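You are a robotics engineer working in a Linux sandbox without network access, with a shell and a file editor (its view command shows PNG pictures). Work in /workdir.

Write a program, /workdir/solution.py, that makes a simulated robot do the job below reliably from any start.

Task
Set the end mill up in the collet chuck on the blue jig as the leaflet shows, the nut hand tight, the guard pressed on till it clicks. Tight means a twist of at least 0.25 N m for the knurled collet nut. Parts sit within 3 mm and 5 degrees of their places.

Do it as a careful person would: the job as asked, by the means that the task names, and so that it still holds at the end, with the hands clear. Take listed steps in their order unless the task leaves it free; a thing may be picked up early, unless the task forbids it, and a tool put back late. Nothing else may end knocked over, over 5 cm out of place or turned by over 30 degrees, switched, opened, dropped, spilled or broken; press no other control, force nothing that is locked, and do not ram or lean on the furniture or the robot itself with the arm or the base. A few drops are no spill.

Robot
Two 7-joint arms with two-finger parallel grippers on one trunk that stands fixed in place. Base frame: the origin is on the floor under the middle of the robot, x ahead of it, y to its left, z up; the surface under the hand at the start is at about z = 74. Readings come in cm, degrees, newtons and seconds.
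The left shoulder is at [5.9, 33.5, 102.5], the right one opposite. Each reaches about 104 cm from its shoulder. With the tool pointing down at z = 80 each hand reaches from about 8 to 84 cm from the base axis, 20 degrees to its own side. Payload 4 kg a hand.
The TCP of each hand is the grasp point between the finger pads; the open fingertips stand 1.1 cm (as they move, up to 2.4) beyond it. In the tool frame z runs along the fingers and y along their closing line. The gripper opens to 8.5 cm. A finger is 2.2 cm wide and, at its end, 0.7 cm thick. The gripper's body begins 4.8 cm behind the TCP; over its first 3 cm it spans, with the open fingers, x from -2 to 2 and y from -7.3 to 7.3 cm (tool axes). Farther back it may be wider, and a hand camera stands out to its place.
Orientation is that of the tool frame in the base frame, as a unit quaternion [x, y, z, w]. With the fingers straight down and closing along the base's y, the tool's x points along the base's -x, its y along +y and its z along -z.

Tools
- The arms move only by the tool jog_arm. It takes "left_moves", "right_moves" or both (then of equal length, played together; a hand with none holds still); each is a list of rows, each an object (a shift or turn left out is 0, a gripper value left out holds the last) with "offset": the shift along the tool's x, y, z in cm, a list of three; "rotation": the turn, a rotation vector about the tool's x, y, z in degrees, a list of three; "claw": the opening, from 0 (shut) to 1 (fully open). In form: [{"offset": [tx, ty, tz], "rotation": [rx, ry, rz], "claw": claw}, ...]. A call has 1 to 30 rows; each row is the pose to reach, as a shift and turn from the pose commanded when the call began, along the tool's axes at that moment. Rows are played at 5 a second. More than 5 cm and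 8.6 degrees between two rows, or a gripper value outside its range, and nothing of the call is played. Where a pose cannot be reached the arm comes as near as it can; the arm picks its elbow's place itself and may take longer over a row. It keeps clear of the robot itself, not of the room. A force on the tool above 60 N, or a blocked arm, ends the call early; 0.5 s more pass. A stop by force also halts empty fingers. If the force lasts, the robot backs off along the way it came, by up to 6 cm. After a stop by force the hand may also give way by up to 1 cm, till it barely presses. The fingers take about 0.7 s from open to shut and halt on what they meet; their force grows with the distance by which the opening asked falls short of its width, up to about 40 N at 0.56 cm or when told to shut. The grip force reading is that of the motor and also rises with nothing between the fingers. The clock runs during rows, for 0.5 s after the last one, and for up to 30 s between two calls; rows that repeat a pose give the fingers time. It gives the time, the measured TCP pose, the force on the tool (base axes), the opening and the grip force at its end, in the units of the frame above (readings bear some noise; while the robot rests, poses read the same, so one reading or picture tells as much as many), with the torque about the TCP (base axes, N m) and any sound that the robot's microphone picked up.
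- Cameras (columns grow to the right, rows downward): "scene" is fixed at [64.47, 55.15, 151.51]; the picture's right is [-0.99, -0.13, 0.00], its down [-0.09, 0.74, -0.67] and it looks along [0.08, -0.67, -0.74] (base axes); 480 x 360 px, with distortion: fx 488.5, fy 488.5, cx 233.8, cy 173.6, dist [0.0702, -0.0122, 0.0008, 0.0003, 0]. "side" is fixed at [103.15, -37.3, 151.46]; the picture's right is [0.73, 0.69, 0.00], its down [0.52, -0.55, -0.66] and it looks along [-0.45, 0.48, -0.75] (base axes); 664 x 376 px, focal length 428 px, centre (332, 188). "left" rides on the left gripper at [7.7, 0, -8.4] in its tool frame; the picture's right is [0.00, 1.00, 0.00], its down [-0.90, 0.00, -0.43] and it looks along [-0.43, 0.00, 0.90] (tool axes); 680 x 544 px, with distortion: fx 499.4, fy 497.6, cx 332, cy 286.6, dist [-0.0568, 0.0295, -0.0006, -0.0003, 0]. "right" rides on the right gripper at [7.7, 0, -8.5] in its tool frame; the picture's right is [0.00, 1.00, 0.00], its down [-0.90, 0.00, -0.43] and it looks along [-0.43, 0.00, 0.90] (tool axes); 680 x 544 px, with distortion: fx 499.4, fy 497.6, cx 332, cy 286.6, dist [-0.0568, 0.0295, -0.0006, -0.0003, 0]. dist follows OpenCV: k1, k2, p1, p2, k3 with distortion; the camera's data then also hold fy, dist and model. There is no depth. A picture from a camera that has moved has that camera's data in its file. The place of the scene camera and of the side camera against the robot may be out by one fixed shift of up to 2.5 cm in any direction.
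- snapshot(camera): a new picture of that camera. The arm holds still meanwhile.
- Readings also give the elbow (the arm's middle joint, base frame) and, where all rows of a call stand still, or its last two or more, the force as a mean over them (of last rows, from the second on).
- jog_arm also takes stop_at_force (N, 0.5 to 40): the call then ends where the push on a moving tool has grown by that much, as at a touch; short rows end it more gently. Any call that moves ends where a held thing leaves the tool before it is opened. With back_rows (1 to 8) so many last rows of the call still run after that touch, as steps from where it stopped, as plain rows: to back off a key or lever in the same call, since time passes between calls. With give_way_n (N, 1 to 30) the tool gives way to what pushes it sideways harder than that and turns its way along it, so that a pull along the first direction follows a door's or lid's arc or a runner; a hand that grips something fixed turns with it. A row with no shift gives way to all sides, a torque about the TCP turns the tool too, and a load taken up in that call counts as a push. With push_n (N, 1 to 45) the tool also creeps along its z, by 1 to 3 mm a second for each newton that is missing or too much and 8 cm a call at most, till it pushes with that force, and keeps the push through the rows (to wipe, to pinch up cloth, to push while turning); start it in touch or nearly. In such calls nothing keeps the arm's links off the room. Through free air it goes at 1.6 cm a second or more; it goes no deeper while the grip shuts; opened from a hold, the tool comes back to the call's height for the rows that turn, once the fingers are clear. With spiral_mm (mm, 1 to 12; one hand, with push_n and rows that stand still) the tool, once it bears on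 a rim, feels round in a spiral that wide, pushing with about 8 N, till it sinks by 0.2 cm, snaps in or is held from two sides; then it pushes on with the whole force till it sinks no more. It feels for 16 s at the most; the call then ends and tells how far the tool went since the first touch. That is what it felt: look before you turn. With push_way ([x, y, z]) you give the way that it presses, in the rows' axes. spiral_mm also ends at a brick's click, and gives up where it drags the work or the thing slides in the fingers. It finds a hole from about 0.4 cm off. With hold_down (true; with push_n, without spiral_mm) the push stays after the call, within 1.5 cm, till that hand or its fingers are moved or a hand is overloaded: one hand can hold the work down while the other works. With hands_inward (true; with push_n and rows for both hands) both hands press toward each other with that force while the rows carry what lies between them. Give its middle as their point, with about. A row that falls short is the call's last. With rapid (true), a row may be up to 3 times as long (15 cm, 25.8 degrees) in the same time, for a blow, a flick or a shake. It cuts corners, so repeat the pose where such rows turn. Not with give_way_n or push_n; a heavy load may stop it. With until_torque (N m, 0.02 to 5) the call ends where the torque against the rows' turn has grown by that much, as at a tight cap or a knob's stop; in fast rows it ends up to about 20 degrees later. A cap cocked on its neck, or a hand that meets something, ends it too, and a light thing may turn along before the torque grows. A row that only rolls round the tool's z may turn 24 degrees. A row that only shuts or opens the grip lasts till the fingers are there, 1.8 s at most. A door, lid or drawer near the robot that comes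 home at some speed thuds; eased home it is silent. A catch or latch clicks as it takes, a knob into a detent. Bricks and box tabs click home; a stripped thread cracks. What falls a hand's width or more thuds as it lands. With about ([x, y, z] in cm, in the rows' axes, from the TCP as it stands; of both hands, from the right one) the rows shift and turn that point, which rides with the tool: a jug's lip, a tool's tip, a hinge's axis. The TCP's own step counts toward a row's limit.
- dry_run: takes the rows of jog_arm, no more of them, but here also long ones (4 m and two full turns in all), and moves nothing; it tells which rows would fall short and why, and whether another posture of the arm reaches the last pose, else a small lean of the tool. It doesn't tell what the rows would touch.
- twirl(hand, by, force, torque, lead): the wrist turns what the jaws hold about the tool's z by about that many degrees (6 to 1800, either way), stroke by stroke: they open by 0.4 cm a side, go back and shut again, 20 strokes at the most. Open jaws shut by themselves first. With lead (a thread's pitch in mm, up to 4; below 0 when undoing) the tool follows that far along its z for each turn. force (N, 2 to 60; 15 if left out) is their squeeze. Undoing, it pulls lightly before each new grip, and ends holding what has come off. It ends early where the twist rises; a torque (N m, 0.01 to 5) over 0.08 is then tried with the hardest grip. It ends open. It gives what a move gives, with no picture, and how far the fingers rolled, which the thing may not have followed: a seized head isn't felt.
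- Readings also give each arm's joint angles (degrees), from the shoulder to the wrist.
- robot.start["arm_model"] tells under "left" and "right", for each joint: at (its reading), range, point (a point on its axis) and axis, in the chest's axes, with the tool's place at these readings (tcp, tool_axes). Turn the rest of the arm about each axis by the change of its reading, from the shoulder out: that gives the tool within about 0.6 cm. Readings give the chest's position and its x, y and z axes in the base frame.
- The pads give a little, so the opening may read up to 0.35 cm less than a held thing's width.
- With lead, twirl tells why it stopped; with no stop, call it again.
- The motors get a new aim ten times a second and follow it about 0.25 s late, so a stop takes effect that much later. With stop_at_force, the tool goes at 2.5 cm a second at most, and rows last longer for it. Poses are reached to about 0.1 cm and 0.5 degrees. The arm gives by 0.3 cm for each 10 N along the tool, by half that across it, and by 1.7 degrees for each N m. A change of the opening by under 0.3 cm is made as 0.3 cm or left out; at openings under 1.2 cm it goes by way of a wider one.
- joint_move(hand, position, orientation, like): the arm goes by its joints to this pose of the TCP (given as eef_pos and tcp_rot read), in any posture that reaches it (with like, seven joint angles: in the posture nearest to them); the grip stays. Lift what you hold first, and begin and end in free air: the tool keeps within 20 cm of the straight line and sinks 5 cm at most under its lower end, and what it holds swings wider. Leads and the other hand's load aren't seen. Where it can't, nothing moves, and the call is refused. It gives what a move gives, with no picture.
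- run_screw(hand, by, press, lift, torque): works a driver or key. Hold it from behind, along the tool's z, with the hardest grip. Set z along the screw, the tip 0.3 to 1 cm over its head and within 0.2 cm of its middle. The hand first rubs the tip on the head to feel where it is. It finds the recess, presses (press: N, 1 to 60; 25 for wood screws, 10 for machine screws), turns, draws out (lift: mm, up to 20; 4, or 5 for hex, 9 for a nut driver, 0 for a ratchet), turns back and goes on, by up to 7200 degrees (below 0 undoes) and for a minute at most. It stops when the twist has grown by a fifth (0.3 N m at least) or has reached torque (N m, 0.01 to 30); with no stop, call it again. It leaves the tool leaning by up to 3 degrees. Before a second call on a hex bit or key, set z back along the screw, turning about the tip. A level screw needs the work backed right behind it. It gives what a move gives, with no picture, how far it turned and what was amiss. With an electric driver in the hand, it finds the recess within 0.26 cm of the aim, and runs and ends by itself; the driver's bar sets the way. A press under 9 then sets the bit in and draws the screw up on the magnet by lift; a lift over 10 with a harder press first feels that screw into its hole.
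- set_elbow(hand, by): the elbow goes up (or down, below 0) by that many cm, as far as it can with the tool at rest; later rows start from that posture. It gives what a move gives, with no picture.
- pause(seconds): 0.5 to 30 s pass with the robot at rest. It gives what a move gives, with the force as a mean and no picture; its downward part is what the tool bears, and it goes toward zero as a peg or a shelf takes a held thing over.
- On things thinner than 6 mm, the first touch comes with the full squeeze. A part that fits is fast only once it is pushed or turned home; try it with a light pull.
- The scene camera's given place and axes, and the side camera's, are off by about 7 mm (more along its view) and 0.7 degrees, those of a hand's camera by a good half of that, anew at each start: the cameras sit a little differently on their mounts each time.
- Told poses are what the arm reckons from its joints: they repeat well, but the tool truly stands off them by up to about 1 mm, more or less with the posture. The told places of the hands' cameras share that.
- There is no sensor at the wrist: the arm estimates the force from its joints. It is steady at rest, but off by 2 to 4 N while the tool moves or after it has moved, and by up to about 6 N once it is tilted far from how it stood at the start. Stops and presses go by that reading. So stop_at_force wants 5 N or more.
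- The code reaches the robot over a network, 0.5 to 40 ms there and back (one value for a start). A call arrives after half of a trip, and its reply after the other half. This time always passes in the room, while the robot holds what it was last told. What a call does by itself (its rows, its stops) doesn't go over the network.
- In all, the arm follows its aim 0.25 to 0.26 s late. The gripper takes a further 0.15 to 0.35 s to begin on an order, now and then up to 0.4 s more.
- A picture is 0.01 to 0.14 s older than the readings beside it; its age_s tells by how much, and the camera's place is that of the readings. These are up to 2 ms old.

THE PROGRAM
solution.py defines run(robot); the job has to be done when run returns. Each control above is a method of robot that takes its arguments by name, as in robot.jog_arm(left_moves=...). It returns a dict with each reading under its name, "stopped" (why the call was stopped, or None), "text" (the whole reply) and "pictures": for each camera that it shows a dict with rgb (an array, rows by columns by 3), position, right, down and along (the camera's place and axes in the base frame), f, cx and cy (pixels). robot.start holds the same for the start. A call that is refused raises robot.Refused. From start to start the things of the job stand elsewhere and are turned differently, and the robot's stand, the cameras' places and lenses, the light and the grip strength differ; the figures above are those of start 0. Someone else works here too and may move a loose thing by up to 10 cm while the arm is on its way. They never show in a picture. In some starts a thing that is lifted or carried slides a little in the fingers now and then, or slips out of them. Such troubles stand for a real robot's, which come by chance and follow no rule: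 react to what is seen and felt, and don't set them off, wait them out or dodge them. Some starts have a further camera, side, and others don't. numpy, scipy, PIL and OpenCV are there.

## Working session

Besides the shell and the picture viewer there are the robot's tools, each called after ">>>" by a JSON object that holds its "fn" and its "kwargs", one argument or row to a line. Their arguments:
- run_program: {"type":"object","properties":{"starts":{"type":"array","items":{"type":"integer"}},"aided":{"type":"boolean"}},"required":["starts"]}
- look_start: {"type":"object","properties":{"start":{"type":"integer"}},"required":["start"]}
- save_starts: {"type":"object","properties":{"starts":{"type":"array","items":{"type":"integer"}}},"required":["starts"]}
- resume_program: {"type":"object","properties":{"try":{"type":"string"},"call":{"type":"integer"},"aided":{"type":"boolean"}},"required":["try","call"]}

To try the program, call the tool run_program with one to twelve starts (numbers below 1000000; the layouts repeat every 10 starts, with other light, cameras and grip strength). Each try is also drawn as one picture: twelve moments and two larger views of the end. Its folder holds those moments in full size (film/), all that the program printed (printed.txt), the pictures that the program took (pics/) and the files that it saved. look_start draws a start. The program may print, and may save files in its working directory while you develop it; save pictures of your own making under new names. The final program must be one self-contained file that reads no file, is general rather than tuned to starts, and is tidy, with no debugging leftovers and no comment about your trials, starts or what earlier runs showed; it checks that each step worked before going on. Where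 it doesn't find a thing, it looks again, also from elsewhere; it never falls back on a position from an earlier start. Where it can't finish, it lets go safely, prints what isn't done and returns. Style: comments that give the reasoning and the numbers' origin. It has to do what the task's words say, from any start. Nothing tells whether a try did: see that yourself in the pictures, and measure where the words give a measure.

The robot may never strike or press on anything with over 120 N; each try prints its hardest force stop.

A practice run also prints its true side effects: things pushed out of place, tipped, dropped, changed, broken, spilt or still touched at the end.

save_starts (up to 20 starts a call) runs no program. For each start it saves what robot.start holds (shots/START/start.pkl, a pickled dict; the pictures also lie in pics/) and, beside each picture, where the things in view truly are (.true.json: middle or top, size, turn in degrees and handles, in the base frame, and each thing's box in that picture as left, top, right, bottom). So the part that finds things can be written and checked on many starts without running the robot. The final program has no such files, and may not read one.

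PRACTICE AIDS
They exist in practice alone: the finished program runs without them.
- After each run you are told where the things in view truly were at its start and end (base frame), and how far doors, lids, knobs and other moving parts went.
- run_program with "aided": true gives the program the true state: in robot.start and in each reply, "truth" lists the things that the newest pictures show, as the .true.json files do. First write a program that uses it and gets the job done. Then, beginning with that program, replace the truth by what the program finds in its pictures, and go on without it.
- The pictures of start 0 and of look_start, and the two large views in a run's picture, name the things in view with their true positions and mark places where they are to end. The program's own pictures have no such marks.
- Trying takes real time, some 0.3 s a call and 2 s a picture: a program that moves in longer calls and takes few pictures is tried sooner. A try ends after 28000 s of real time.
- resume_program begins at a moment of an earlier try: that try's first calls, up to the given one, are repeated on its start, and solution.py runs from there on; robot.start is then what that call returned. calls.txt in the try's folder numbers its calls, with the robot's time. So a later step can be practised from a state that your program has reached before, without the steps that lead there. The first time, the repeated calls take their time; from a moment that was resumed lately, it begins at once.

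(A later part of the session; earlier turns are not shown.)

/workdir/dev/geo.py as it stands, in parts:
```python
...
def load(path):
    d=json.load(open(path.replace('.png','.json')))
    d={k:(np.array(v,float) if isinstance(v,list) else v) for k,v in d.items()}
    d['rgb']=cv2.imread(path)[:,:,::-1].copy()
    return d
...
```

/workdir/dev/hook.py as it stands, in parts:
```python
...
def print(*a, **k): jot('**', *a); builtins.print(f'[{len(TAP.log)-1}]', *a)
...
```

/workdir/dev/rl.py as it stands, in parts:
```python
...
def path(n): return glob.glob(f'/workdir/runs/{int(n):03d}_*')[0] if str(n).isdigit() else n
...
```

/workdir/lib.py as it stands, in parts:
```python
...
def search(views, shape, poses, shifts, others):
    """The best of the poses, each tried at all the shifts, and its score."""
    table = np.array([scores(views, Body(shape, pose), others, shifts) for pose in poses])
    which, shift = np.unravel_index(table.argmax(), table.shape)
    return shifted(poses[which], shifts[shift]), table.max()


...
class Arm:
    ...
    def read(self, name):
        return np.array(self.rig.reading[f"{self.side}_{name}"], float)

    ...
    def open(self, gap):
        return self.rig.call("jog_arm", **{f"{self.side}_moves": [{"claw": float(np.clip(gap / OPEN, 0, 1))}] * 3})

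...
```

```bash
cd /workdir; ls runs/040_start171 runs/040_start171/film; ls runs/040_start171/pics | wc -l; cat runs/040_start171/printed.txt | head -30; head -330 runs/040_start171/calls.txt | awk '{printf "%s:%s:%s  ", $1,$2,substr($4,1,4)}'; ls runs/040_start171/pics | head -150 | tr '\n' ' '
```

```text
runs/040_start171:
calls.txt
film
film.png
pics
printed.txt
solution.py

runs/040_start171/film:
00_0s.png
01_105s.png
02_233s.png
03_570s.png
04_1207s.png
05_1668s.png
06_2319s.png
07_2867s.png
08_3930s.png
09_5369s.png
10_5960s.png
11_6883s.png
950
To put the holder in place: the holder slipped out of the fingers.
To put the holder in place: the holder slipped out of the fingers.
To put the collet in place: the collet slipped out of the fingers.
To put the collet in place: the right arm does not get to [72.  1. 93.].
To put the collet in place: the collet slipped out of the fingers.
To put the collet in place: the jaws missed the collet.
To put the collet in place: there is no room to take the collet.
To put the collet in place: the collet is no longer where it was.
To find the collet: the collet is not to be seen.
To find the collet: the collet is not to be seen.
To put the collet in place: the collet is no longer where it was.
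To find the collet: the collet is not to be seen.
To find the collet: the collet is not to be seen.
Not done: find the collet, put the collet in place, put the mill in place, put the nut in place, tighten the nut, put the guard in place, press the guard on.
1:10.0:join  2:10.0:snap  3:21.6:join  4:21.6:snap  5:25.2:join  6:26.1:jog_  7:26.1:snap  8:28.3:join  9:29.6:jog_  10:34.6:join  11:35.3:jog_  12:35.4:snap  13:36.5:jog_  14:40.9:join  15:42.0:jog_  16:42.0:snap  17:43.0:jog_  18:46.5:join  19:46.5:snap  20:51.4:join  21:54.4:join  22:55.4:jog_  23:55.4:snap  24:56.7:jog_  25:61.4:join  26:62.2:jog_  27:62.2:snap  28:63.5:jog_  29:67.8:join  30:69.1:jog_  31:69.2:snap  32:70.3:jog_  33:74.0:join  34:74.0:snap  35:92.4:jog_  36:95.3:join  37:95.3:snap  38:104.6:jog_  39:110.0:join  40:113.1:jog_  41:114.0:jog_  42:114.0:snap  43:116.0:jog_  44:118.3:jog_  45:120.0:jog_  46:121.7:jog_  47:122.5:jog_  48:125.7:join  49:128.2:jog_  50:128.2:snap  51:138.6:join  52:139.6:jog_  53:139.7:snap  54:167.9:jog_  55:176.2:join  56:176.2:snap  57:184.9:join  58:184.9:snap  59:198.2:join  60:198.3:snap  61:232.8:join  62:232.9:snap  63:241.8:jog_  64:245.2:jog_  65:245.3:snap  66:247.2:jog_  67:249.6:jog_  68:251.3:jog_  69:253.3:jog_  70:256.6:join  71:259.0:jog_  72:259.0:snap  73:269.3:join  74:270.2:jog_  75:270.3:snap  76:299.4:jog_  77:307.6:join  78:307.7:snap  79:316.2:join  80:316.2:snap  81:329.5:join  82:329.6:snap  83:364.3:join  84:364.3:snap  85:373.1:jog_  86:376.6:jog_  87:376.6:snap  88:378.5:jog_  89:381.1:jog_  90:382.6:jog_  91:385.1:jog_  92:386.2:jog_  93:387.9:jog_  94:389.8:jog_  95:391.1:jog_  96:392.0:jog_  97:392.0:snap  98:392.1:snap  99:395.1:jog_  100:401.4:jog_  101:403.2:jog_  102:403.9:jog_  103:405.9:jog_  104:406.8:jog_  105:408.9:jog_  106:409.8:jog_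  107:411.7:jog_  108:412.6:jog_  109:414.5:jog_  110:416.0:jog_  111:417.9:jog_  112:420.1:jog_  113:421.9:jog_  114:428.4:join  115:429.9:jog_  116:431.6:jog_  117:431.6:snap  118:431.7:snap  119:440.3:jog_  120:446.0:join  121:450.5:join  122:455.6:join  123:459.2:join  124:459.9:jog_  125:459.9:snap  126:470.3:jog_  127:471.1:jog_  128:475.0:jog_  129:475.0:snap  130:475.9:jog_  131:477.9:jog_  132:479.6:jog_  133:481.8:jog_  134:482.7:jog_  135:484.9:join  136:487.1:jog_  137:487.1:snap  138:491.8:join  139:492.7:jog_  140:492.7:snap  141:513.1:jog_  142:516.3:join  143:516.3:snap  144:523.3:join  145:524.0:jog_  146:524.1:snap  147:525.0:jog_  148:538.4:join  149:539.3:jog_  150:539.4:snap  151:570.1:jog_  152:575.3:join  153:576.2:jog_  154:576.2:snap  155:584.5:jog_  156:588.1:jog_  157:588.1:snap  158:589.0:jog_  159:591.3:jog_  160:593.0:jog_  161:595.0:jog_  162:603.0:join  163:607.1:paus  164:608.3:jog_  165:609.6:jog_  166:614.1:jog_  167:615.8:jog_  168:618.3:jog_  169:622.4:join  170:624.1:jog_  171:624.1:snap  172:630.1:join  173:631.0:jog_  174:631.1:snap  175:652.0:jog_  176:656.2:join  177:656.2:snap  178:663.1:join  179:663.8:jog_  180:663.8:snap  181:665.0:jog_  182:678.4:join  183:679.1:jog_  184:679.1:snap  185:713.9:join  186:714.8:jog_  187:720.0:join  188:720.9:jog_  189:720.9:snap  190:727.4:jog_  191:731.0:jog_  192:731.0:snap  193:731.9:jog_  194:734.2:jog_  195:736.0:jog_  196:737.9:jog_  197:740.0:jog_  198:743.5:join  199:744.5:jog_  200:745.4:jog_  201:747.5:jog_  202:747.5:snap  203:752.6:join  204:753.7:jog_  205:753.7:snap  206:773.8:jog_  207:776.6:join  208:776.7:snap  209:782.3:join  210:783.0:jog_  211:783.1:snap  212:784.2:jog_  213:794.3:join  214:795.0:jog_  215:795.0:snap  216:817.7:jog_  217:823.0:join  218:823.0:snap  219:828.5:join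  220:829.4:jog_  221:829.5:snap  222:846.0:jog_  223:851.4:join  224:851.5:snap  225:863.1:join  226:864.1:jog_  227:864.1:snap  228:887.6:jog_  229:897.8:join  230:897.8:snap  231:903.7:join  232:904.5:jog_  233:904.6:snap  234:905.8:jog_  235:919.4:join  236:920.4:jog_  237:920.4:snap  238:929.3:jog_  239:940.2:join  240:940.2:snap  241:942.7:jog_  242:946.4:join  243:947.6:jog_  244:947.6:snap  245:970.6:join  246:970.6:snap  247:980.8:join  248:981.6:jog_  249:981.6:snap  250:999.1:jog_  251:1007.7:join  252:1007.7:snap  253:1016.8:join  254:1017.5:jog_  255:1017.5:snap  256:1035.9:jog_  257:1039.7:join  258:1040.8:jog_  259:1046.7:join  260:1046.8:snap  261:1054.2:join  262:1055.1:jog_  263:1055.2:snap  264:1065.1:jog_  265:1071.7:join  266:1071.7:snap  267:1082.9:join  268:1083.9:jog_  269:1083.9:snap  270:1084.8:jog_  271:1094.2:join  272:1101.5:join  273:1101.5:snap  274:1106.2:join  275:1107.2:jog_  276:1107.2:snap  277:1132.4:jog_  278:1136.0:join  279:1144.3:join  280:1145.3:jog_  281:1145.4:snap  282:1155.1:jog_  283:1156.0:jog_  284:1156.7:jog_  285:1157.5:jog_  286:1161.7:jog_  287:1161.7:snap  288:1162.5:jog_  289:1164.9:jog_  290:1166.6:jog_  291:1169.5:jog_  292:1172.2:jog_  293:1181.7:join  294:1183.4:jog_  295:1183.4:snap  296:1188.2:join  297:1189.1:jog_  298:1189.1:snap  299:1206.7:jog_  300:1211.3:join  301:1211.3:snap  302:1222.6:join  303:1223.5:jog_  304:1223.6:snap  305:1227.6:jog_  306:1238.0:join  307:1238.0:snap  308:1245.6:join  309:1246.7:jog_  310:1246.7:snap  311:1255.9:jog_  312:1261.4:join  313:1261.5:snap  314:1273.3:join  315:1274.1:jog_  316:1274.2:snap  317:1295.2:jog_  318:1306.4:join  319:1306.4:snap  320:1308.9:jog_  321:1312.6:join  322:1313.7:jog_  323:1313.8:snap  324:1335.2:jog_  325:1338.9:join  326:1340.8:join  327:1340.8:snap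  328:1346.7:join  329:1347.6:jog_  330:1347.6:snap  000_left.json 000_left.png 000_right.json 000_right.png 000_scene.json 000_scene.png 000_side.json 000_side.png 003_left.json 003_left.png 006_right.json 006_right.png 009_left.json 009_left.png 016_left.json 016_left.png 021_left.json 021_left.png 025_left.json 025_left.png 030_right.json 030_right.png 035_right.json 035_right.png 040_right.json 040_right.png 044_right.json 044_right.png 048_left.json 048_left.png 055_left.json 055_left.png 065_left.json 065_left.png 069_left.json 069_left.png 073_left.json 073_left.png 076_left.json 076_left.png 079_left.json 079_left.png 082_left.json 082_left.png 086_left.json 086_left.png 094_left.json 094_left.png 097_left.json 097_left.png 1002_left.json 1002_left.png 1004_right.json 1004_right.png 1007_right.json 1007_right.png 1011_right.json 1011_right.png 1015_left.json 1015_left.png 1017_right.json 1017_right.png 101_left.json 101_left.png 1020_right.json 1020_right.png 1023_left.json 1023_left.png 1026_left.json 1026_left.png 1030_left.json 1030_left.png 1033_left.json 1033_left.png 1037_left.json 1037_left.png 1040_left.json 1040_left.png 1043_left.json 1043_left.png 1047_left.json 1047_left.png 104_left.json 104_left.png 1050_left.json 1050_left.png 1053_left.json 1053_left.png 1063_left.json 1063_left.png 1066_left.json 1066_left.png 1069_left.json 1069_left.png 106_left.json 106_left.png 1072_left.json 1072_left.png 1075_left.json 1075_left.png 1078_left.json 1078_left.png 1082_left.json 1082_left.png 1085_left.json 1085_left.png 1089_left.json 1089_left.png 1092_left.json 1092_left.png 1095_left.json 1095_left.png 1099_left.json 1099_left.png 109_left.json 109_left.png 1102_left.json 1102_left.png 1105_left.json 1105_left.png 1109_left.json 1109_left.png 1112_left.json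 1112_left.png 1115_left.json 1115_left.png 1120_left.json 1120_left.png 1123_right.json 1123_right.png 1126_right.json 1126_right.png 112_left.json 112_left.png 1137_left.json 1137_left.png 1140_left.json 1140_left.png 1143_left.json 1143_left.png 1146_left.json 1146_left.png 1150_left.json 1150_left.png 1154_left.json 1154_left.png 1157_left.json 1157_left.png 1161_left.json 1161_left.png 
```

View /workdir/runs/040_start171/film.png

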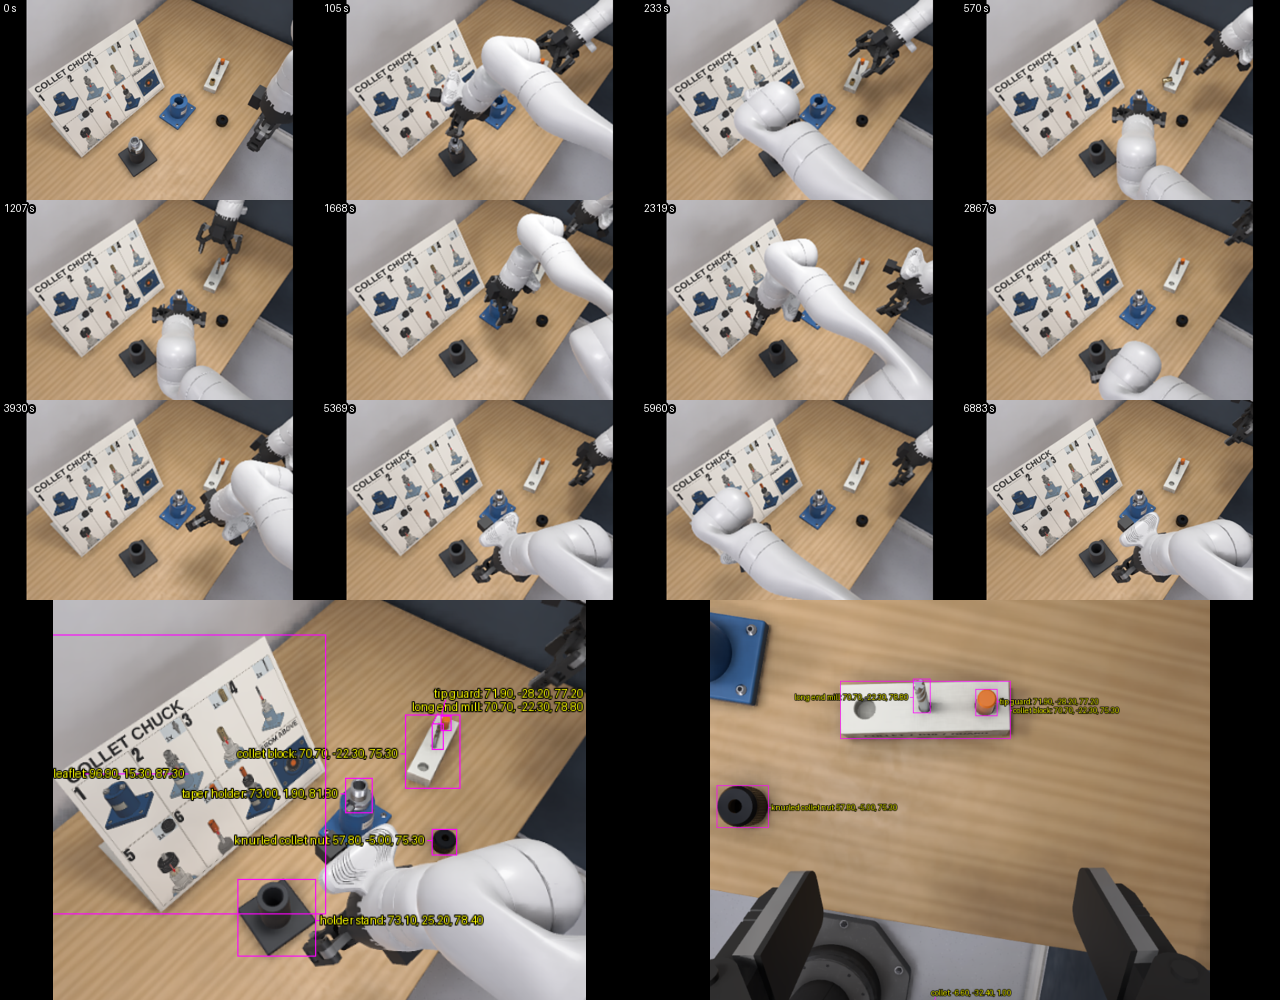

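```bash
cd /workdir && cat > dev/fp.py <<'E'
# montage of a final (unlogged) run's pictures: RUN from_call to_call cols scale
import sys,glob,os,json,cv2,numpy as np
run,a,b,cols,sc=sys.argv[1],int(sys.argv[2]),int(sys.argv[3]),int(sys.argv[4]),float(sys.argv[5])
snaps=[(int(l.split()[0]),l.split()[1]) for l in open(run+'/calls.txt') if 'snapshot' in l]
fs=sorted((f for f in glob.glob(run+'/pics/*.png') if not os.path.basename(f).startswith('000')),key=lambda f:int(os.path.basename(f).split('_')[0]))
ims=[]
for (c,t),f in zip(snaps,fs):
    if a<=c<=b:
        d=json.load(open(f[:-4]+'.json')); im=cv2.imread(f)
        if d['down'][2]>0.3 or d['down'][0]>0.5: im=im[::-1,::-1].copy()
        im=cv2.resize(im,None,fx=sc,fy=sc,interpolation=cv2.INTER_AREA)
        cv2.putText(im,f"{c} {t}s {os.path.basename(f)[:-4]}",(3,14),0,0.5,(0,255,255),1); ims.append(im)
        print(c,t,os.path.basename(f),np.round(d['position'],1),np.round(d['along'],2))
while len(ims)%cols: ims.append(0*ims[0])
cv2.imwrite('/tmp/a.png',np.vstack([np.hstack(ims[i:i+cols]) for i in range(0,len(ims),cols)]))
E
python3 dev/fp.py runs/040_start171 125 222 4 0.6
```

```text
125 459.9 154_right.png [ 72.1 -16.9 103.1] [-0.01  0.   -1.  ]
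129 475.0 158_right.png [ 72.  -17.3  94.5] [-0.01  0.   -1.  ]
137 487.1 167_right.png [ 67.  -16.4 111. ] [ 0.04  0.01 -1.  ]
140 492.7 170_right.png [ 72.4 -37.2  97. ] [-0.13  0.7  -0.7 ]
143 516.3 174_right.png [ 70.  -16.4 111. ] [ 0.05  0.01 -1.  ]
146 524.1 177_right.png [ 61.  -34.6  98.6] [ 0.36  0.61 -0.7 ]
150 539.4 181_right.png [ 50.2 -16.2  98.5] [ 0.71  0.   -0.7 ]
154 576.2 186_right.png [ 77.6 -11.9 100.7] [-0.28 -0.08 -0.96]
157 588.1 189_right.png [ 77.6 -11.8  93.1] [-0.28 -0.07 -0.96]
171 624.1 204_right.png [ 71.  -15.6 111. ] [ 0.04  0.01 -1.  ]
174 631.1 207_right.png [ 68.9 -36.3  96.9] [ 0.12  0.71 -0.7 ]
177 656.2 211_right.png [ 70.  -16.5 110.9] [ 0.04  0.01 -1.  ]
180 663.8 214_right.png [ 61.  -34.8  98.5] [ 0.35  0.62 -0.7 ]
184 679.1 218_right.png [ 50.3 -16.2  98.6] [ 0.71  0.   -0.7 ]
189 720.9 224_right.png [ 77.7 -12.  100.8] [-0.28 -0.07 -0.96]
192 731.0 227_right.png [ 77.7 -11.9  92.9] [-0.28 -0.07 -0.96]
202 747.5 237_right.png [ 54.8 -22.2 111. ] [ 0.04  0.01 -1.  ]
205 753.7 241_right.png [ 67.  -40.5  97. ] [-0.36  0.62 -0.7 ]
208 776.7 244_right.png [ 67.2 -16.8 111. ] [ 0.04  0.01 -1.  ]
211 783.1 247_right.png [ 65.1 -37.5  98.3] [ 0.12  0.7  -0.7 ]
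215 795.0 252_right.png [52.4 -2.9 98.2] [ 0.55 -0.46 -0.7 ]
218 823.0 255_right.png [ 56.3 -32.4 111. ] [ 0.05  0.01 -1.  ]
221 829.5 258_right.png [ 54.3 -11.   97.1] [ 0.12 -0.7  -0.7 ]
```

View /tmp/a.png

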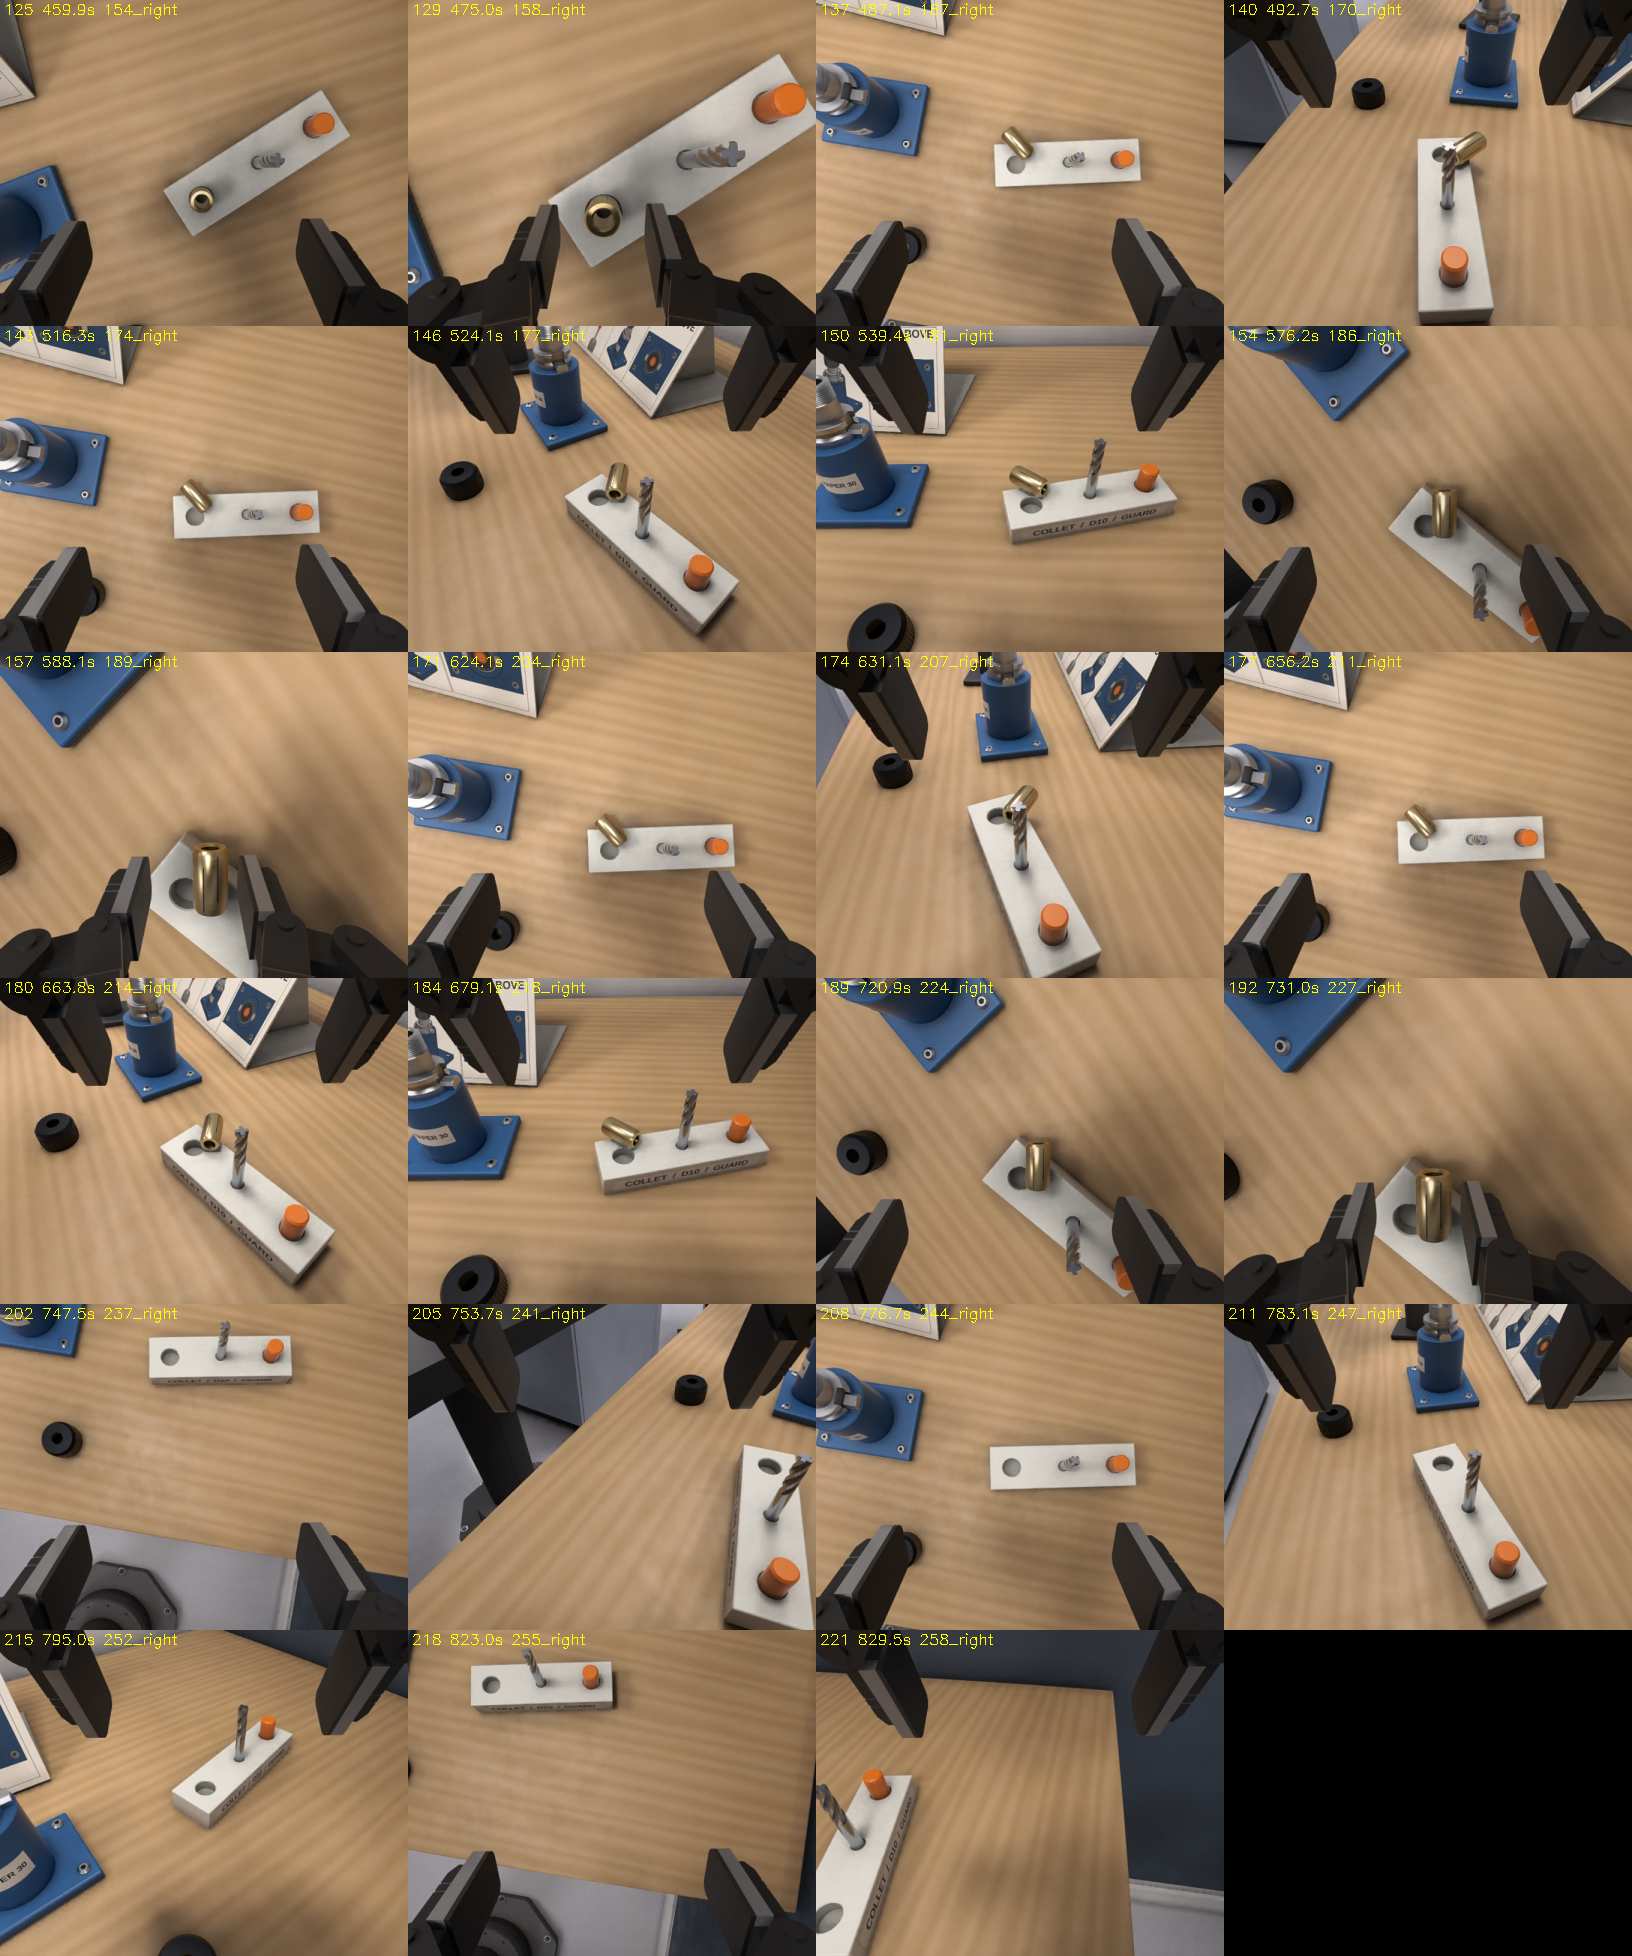

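```bash
cd /workdir && cat > /tmp/s1.py <<'E'
import glob,re,numpy as np,os
runs=sorted(glob.glob('runs/02[2-7]_*')+glob.glob('runs/03[2345]_*')+glob.glob('runs/039_*'))
num=r'\[\s*([-\d.]+)[ ,]+([-\d.]+)[ ,]+([-\d.]+)\s*\]'
for r in runs:
    if not os.path.exists(r+'/notes.txt'): continue
    ls=open(r+'/notes.txt').read().split('\n'); g=None; ngap=0; out=[]
    for i,l in enumerate(ls):
        m=re.match(r'\[(\d+) \d+s\] (\w+) gap',l)
        if m:
            t=re.search('T '+num,l); g=(int(m[1]),np.array(t.groups(),float) if t else None); ngap+=1
        m=re.match(r'\[(\d+) \d+s\] (\w+) slipped @'+num,l)
        if m and g and 'DROPPED' not in ls[i-1]:
            at=np.array(m.groups()[2:],float); end=None
            for k in ls[i+1:]:
                if re.match(r'\[\d+ \d+s\] '+m[2]+' (found|measured|inspected)',k):
                    t=re.search('T '+num+r' (\S+) (\S+)',k)
                    if t: end=np.array(t.groups()[:3],float); tilt=t[5]
                    break
            out.append(f"   {m[2]:7s} pick#{ngap} calls+{int(m[1])-g[0]} from {g[1]} tool at {at} ended {end} tilt {tilt if end is not None else ''} dist {np.linalg.norm((end-at)[:2]) if end is not None else -1:.1f}")
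    if out: print(r,'picks',ngap); print('\n'.join(out))
E
python3 /tmp/s1.py
```

```text
runs/023_start2 picks 5
   holder  pick#2 calls+1 from [61.9 11.6 81.8] tool at [61.55 12.01 97.89] ended [61.8 11.6 81.8] tilt 0 dist 0.5
   holder  pick#4 calls+1 from [73.   1.9 82.3] tool at [72.78  2.   97.54] ended [73.   2.  81.8] tilt 0 dist 0.2
runs/023_start3 picks 6
   nut     pick#4 calls+1 from [65.2 -7.9 75.3] tool at [64.67 -8.43 98.11] ended [ 71.7 -10.9  75.3] tilt 0 dist 7.5
runs/023_start6 picks 2
   collet  pick#2 calls+1 from [ 71.9 -20.   77.3] tool at [ 71.28 -19.66  91.02] ended None tilt  dist -1.0
runs/026_start11 picks 6
   nut     pick#4 calls+1 from [57.8 -5.  75.3] tool at [57.22 -5.14 90.6 ] ended [58.8 -2.3 75.3] tilt 0 dist 3.2
runs/026_start20 picks 2
   collet  pick#2 calls+2 from [ 68.8 -11.4  77.3] tool at [70.39 -3.94 98.5 ] ended None tilt  dist -1.0
runs/027_start20 picks 6
   nut     pick#4 calls+1 from [59.6 -6.5 75.3] tool at [59.14 -6.49 96.68] ended [64.8  4.1 75.3] tilt 0 dist 12.0
runs/032_start35 picks 6
   guard   pick#5 calls+2 from [ 77.  -27.4  77.2] tool at [ 72.75   1.38 100.72] ended [80.1 -9.4 74.9] tilt 90 dist 13.0
runs/034_start41 picks 12
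   mill    pick#5 calls+1 from [ 70.5 -22.2  78.8] tool at [ 70.03 -22.68  92.71] ended [ 70.4 -22.2  78.8] tilt 0 dist 0.6
   nut     pick#9 calls+1 from [57.8 -5.  75.3] tool at [57.26 -5.2  87.66] ended [57.2 -3.4 75.3] tilt 0 dist 1.8
runs/034_start46 picks 10
   mill    pick#6 calls+6 from [ 72.  -25.9  78.9] tool at [ 52.74 -11.84  77.44] ended [54.9 -8.  74.5] tilt 90 dist 4.4
   guard   pick#10 calls+2 from [ 72.4 -31.9  77.2] tool at [ 72.43 -11.12  98.27] ended [80.8  2.7 74.9] tilt 90 dist 16.2
runs/034_start47 picks 12
   mill    pick#7 calls+9 from [ 63.8 -13.6  74.5] tool at [72.   -0.32 94.82] ended [93.7 22.  74.5] tilt 90 dist 31.1
runs/034_start48 picks 13
   collet  pick#3 calls+1 from [ 71.  -13.8  77.3] tool at [ 70.9  -14.46  89.29] ended [ 71.  -14.1  77.5] tilt 13 dist 0.4
   mill    pick#5 calls+1 from [ 70.1 -19.8  78.9] tool at [ 69.77 -20.22  92.  ] ended [ 70.1 -19.8  78.8] tilt 0 dist 0.5
   mill    pick#6 calls+5 from [ 70.1 -19.8  78.9] tool at [ 52.76 -31.82  80.95] ended [ 57.3 -28.1  74.5] tilt 90 dist 5.9
   mill    pick#7 calls+3 from [ 57.3 -28.1  74.5] tool at [ 67.87  -0.21 103.07] ended [60.7  9.5 74.5] tilt 90 dist 12.1
   guard   pick#11 calls+1 from [ 69.2 -25.7  77.2] tool at [ 68.96 -26.15  94.82] ended [ 67.5 -21.8  77.5] tilt 91 dist 4.6
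   guard   pick#12 calls+3 from [ 67.5 -21.7  77.5] tool at [ 59.78 -23.64 104.85] ended [48.9 -9.1 74.9] tilt 89 dist 18.2
runs/035_start50 picks 9
   collet  pick#2 calls+1 from [ 68.7 -11.5  77.3] tool at [ 68.24 -11.28  90.2 ] ended [ 68.8 -11.2  77.6] tilt 19 dist 0.6
   collet  pick#3 calls+1 from [ 68.9 -11.2  77.6] tool at [ 69.03 -10.8   89.03] ended [ 68.6 -11.5  77.3] tilt 0 dist 0.8
   collet  pick#4 calls+1 from [ 68.6 -11.5  77.3] tool at [ 67.88 -11.25  90.12] ended [ 68.6 -11.9  77.6] tilt 16 dist 1.0
   nut     pick#7 calls+1 from [59.6 -6.5 75.3] tool at [58.99 -6.54 96.77] ended [ 58.6 -12.4  75.3] tilt 0 dist 5.9
runs/035_start56 picks 6
   nut     pick#4 calls+1 from [ 63.5 -18.1  75.3] tool at [ 63.13 -18.25  88.18] ended [ 63.6 -18.3  75.3] tilt 0 dist 0.5
runs/035_start57 picks 6
   mill    pick#3 calls+1 from [ 72.1 -25.8  78.9] tool at [ 71.64 -26.13  90.45] ended [ 72.  -25.8  78.8] tilt 0 dist 0.5
runs/035_start58 picks 8
   mill    pick#3 calls+1 from [ 70.1 -19.8  78.9] tool at [ 69.83 -20.27  90.54] ended [ 58.7 -16.8  74.5] tilt 90 dist 11.7
   mill    pick#5 calls+1 from [ 55.  -28.3  74.5] tool at [ 54.97 -26.57  83.73] ended [ 54.2 -28.8  74.5] tilt 90 dist 2.4
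runs/035_start60 picks 6
   holder  pick#1 calls+1 from [74.9 21.2 81.8] tool at [74.29 21.22 96.81] ended [74.7 21.3 81.8] tilt 0 dist 0.4
runs/039_start62 picks 2
   guard   pick#1 calls+3 from [75.6 -6.8 74.9] tool at [ 62.42 -13.95  93.91] ended [62.1 -1.1 74.9] tilt 90 dist 12.9
```

```bash
cd /workdir && python3 dev/fp.py runs/040_start165 40 215 6 0.42; head -215 runs/040_start165/calls.txt | tail -180 | awk '{printf "%s:%s  ", $1,substr($4,1,4)}'
```

```text
43 122.3 056_left.png [ 62.3   7.1 103.4] [-0.    0.01 -1.  ]
52 134.0 066_left.png [ 7.450e+01 -1.000e-01  1.088e+02] [ 0.  0. -1.]
53 134.2 067_right.png [ 61.  -17.5  96.6] [ 0.51  0.82 -0.26]
72 171.7 091_left.png [ 63.8   6.5 104.9] [ 0.44 -0.22 -0.87]
73 171.8 092_right.png [ 61.  -17.5  96.7] [ 0.51  0.82 -0.26]
76 188.0 096_left.png [ 75.8  -0.5 110.9] [-0.05  0.02 -1.  ]
79 202.3 100_left.png [ 76.   -0.3 103.5] [-0.05  0.01 -1.  ]
86 211.5 108_left.png [ 75.3   0.3 108.6] [-0.01  0.   -1.  ]
87 211.6 109_right.png [ 61.  -17.5  96.6] [ 0.51  0.82 -0.26]
91 215.6 113_left.png [ 75.6  -0.3 108.1] [-0.03  0.04 -1.  ]
92 215.7 114_right.png [ 61.  -17.5  96.6] [ 0.51  0.82 -0.26]
111 251.2 136_left.png [ 63.8   6.5 104.8] [ 0.45 -0.21 -0.87]
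112 251.3 137_right.png [ 61.  -17.5  96.7] [ 0.51  0.82 -0.26]
115 267.4 141_left.png [ 74.9  -0.5 110.8] [-0.01  0.01 -1.  ]
118 281.1 144_left.png [ 75.   -0.2 103.3] [-0.01  0.01 -1.  ]
124 290.0 151_left.png [ 75.   -0.  108.6] [-0.  0. -1.]
125 290.1 152_right.png [ 61.  -17.5  96.6] [ 0.51  0.82 -0.26]
129 295.0 156_left.png [ 7.530e+01 -1.000e-01  1.083e+02] [-0.03  0.03 -1.  ]
130 295.1 157_right.png [ 61.  -17.5  96.7] [ 0.51  0.82 -0.26]
149 332.5 179_left.png [ 63.8   6.5 104.8] [ 0.45 -0.21 -0.87]
150 332.6 180_right.png [ 61.  -17.5  96.7] [ 0.51  0.82 -0.26]
156 356.5 187_right.png [ 64.3  -2.1 103.9] [ 0.45  0.21 -0.87]
157 356.6 188_left.png [60.4 22.6 96.9] [ 0.51 -0.82 -0.25]
162 382.9 194_left.png [ 75.2  -1.1 110.8] [-0.01  0.06 -1.  ]
165 396.2 198_left.png [ 75.1  -1.1 103.6] [-0.    0.06 -1.  ]
172 406.5 205_left.png [ 75.1   0.  108.8] [-0.01  0.   -1.  ]
173 406.6 206_right.png [ 61.  -17.5  96.6] [ 0.51  0.82 -0.26]
177 410.6 210_left.png [ 75.7  -0.4 108.2] [-0.04  0.04 -1.  ]
178 410.8 211_right.png [ 61.  -17.5  96.6] [ 0.51  0.82 -0.26]
197 449.8 232_left.png [ 63.8   6.5 104.8] [ 0.45 -0.21 -0.87]
198 449.9 233_right.png [ 61.  -17.5  96.6] [ 0.51  0.82 -0.26]
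206 478.4 242_right.png [ 73.5 -17.4 102.4] [-0.01  0.   -1.  ]
210 493.8 247_right.png [ 74.1 -17.   93.1] [-0.01  0.   -1.  ]
36:snap  37:jog_  38:join  39:snap  40:jog_  41:join  42:jog_  43:snap  44:jog_  45:jog_  46:jog_  47:jog_  48:jog_  49:jog_  50:jog_  51:jog_  52:snap  53:snap  54:jog_  55:jog_  56:jog_  57:jog_  58:jog_  59:jog_  60:jog_  61:jog_  62:jog_  63:jog_  64:jog_  65:jog_  66:jog_  67:jog_  68:jog_  69:join  70:jog_  71:jog_  72:snap  73:snap  74:jog_  75:join  76:snap  77:jog_  78:jog_  79:snap  80:jog_  81:jog_  82:jog_  83:jog_  84:jog_  85:jog_  86:snap  87:snap  88:jog_  89:jog_  90:jog_  91:snap  92:snap  93:jog_  94:jog_  95:jog_  96:jog_  97:jog_  98:jog_  99:jog_  100:jog_  101:jog_  102:jog_  103:jog_  104:jog_  105:jog_  106:jog_  107:jog_  108:join  109:jog_  110:jog_  111:snap  112:snap  113:jog_  114:join  115:snap  116:jog_  117:jog_  118:snap  119:jog_  120:jog_  121:jog_  122:jog_  123:jog_  124:snap  125:snap  126:jog_  127:jog_  128:jog_  129:snap  130:snap  131:jog_  132:jog_  133:jog_  134:jog_  135:jog_  136:jog_  137:jog_  138:jog_  139:jog_  140:jog_  141:jog_  142:jog_  143:jog_  144:jog_  145:jog_  146:join  147:jog_  148:jog_  149:snap  150:snap  151:jog_  152:join  153:join  154:join  155:join  156:snap  157:snap  158:jog_  159:join  160:join  161:join  162:snap  163:jog_  164:jog_  165:snap  166:jog_  167:jog_  168:jog_  169:jog_  170:jog_  171:jog_  172:snap  173:snap  174:jog_  175:jog_  176:jog_  177:snap  178:snap  179:jog_  180:jog_  181:jog_  182:jog_  183:jog_  184:jog_  185:jog_  186:jog_  187:jog_  188:jog_  189:jog_  190:jog_  191:jog_  192:jog_  193:jog_  194:join  195:jog_  196:jog_  197:snap  198:snap  199:jog_  200:join  201:join  202:jog_  203:jog_  204:join  205:jog_  206:snap  207:jog_  208:jog_  209:jog_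  210:snap  211:jog_  212:jog_  213:jog_  214:jog_  215:jog_  
```

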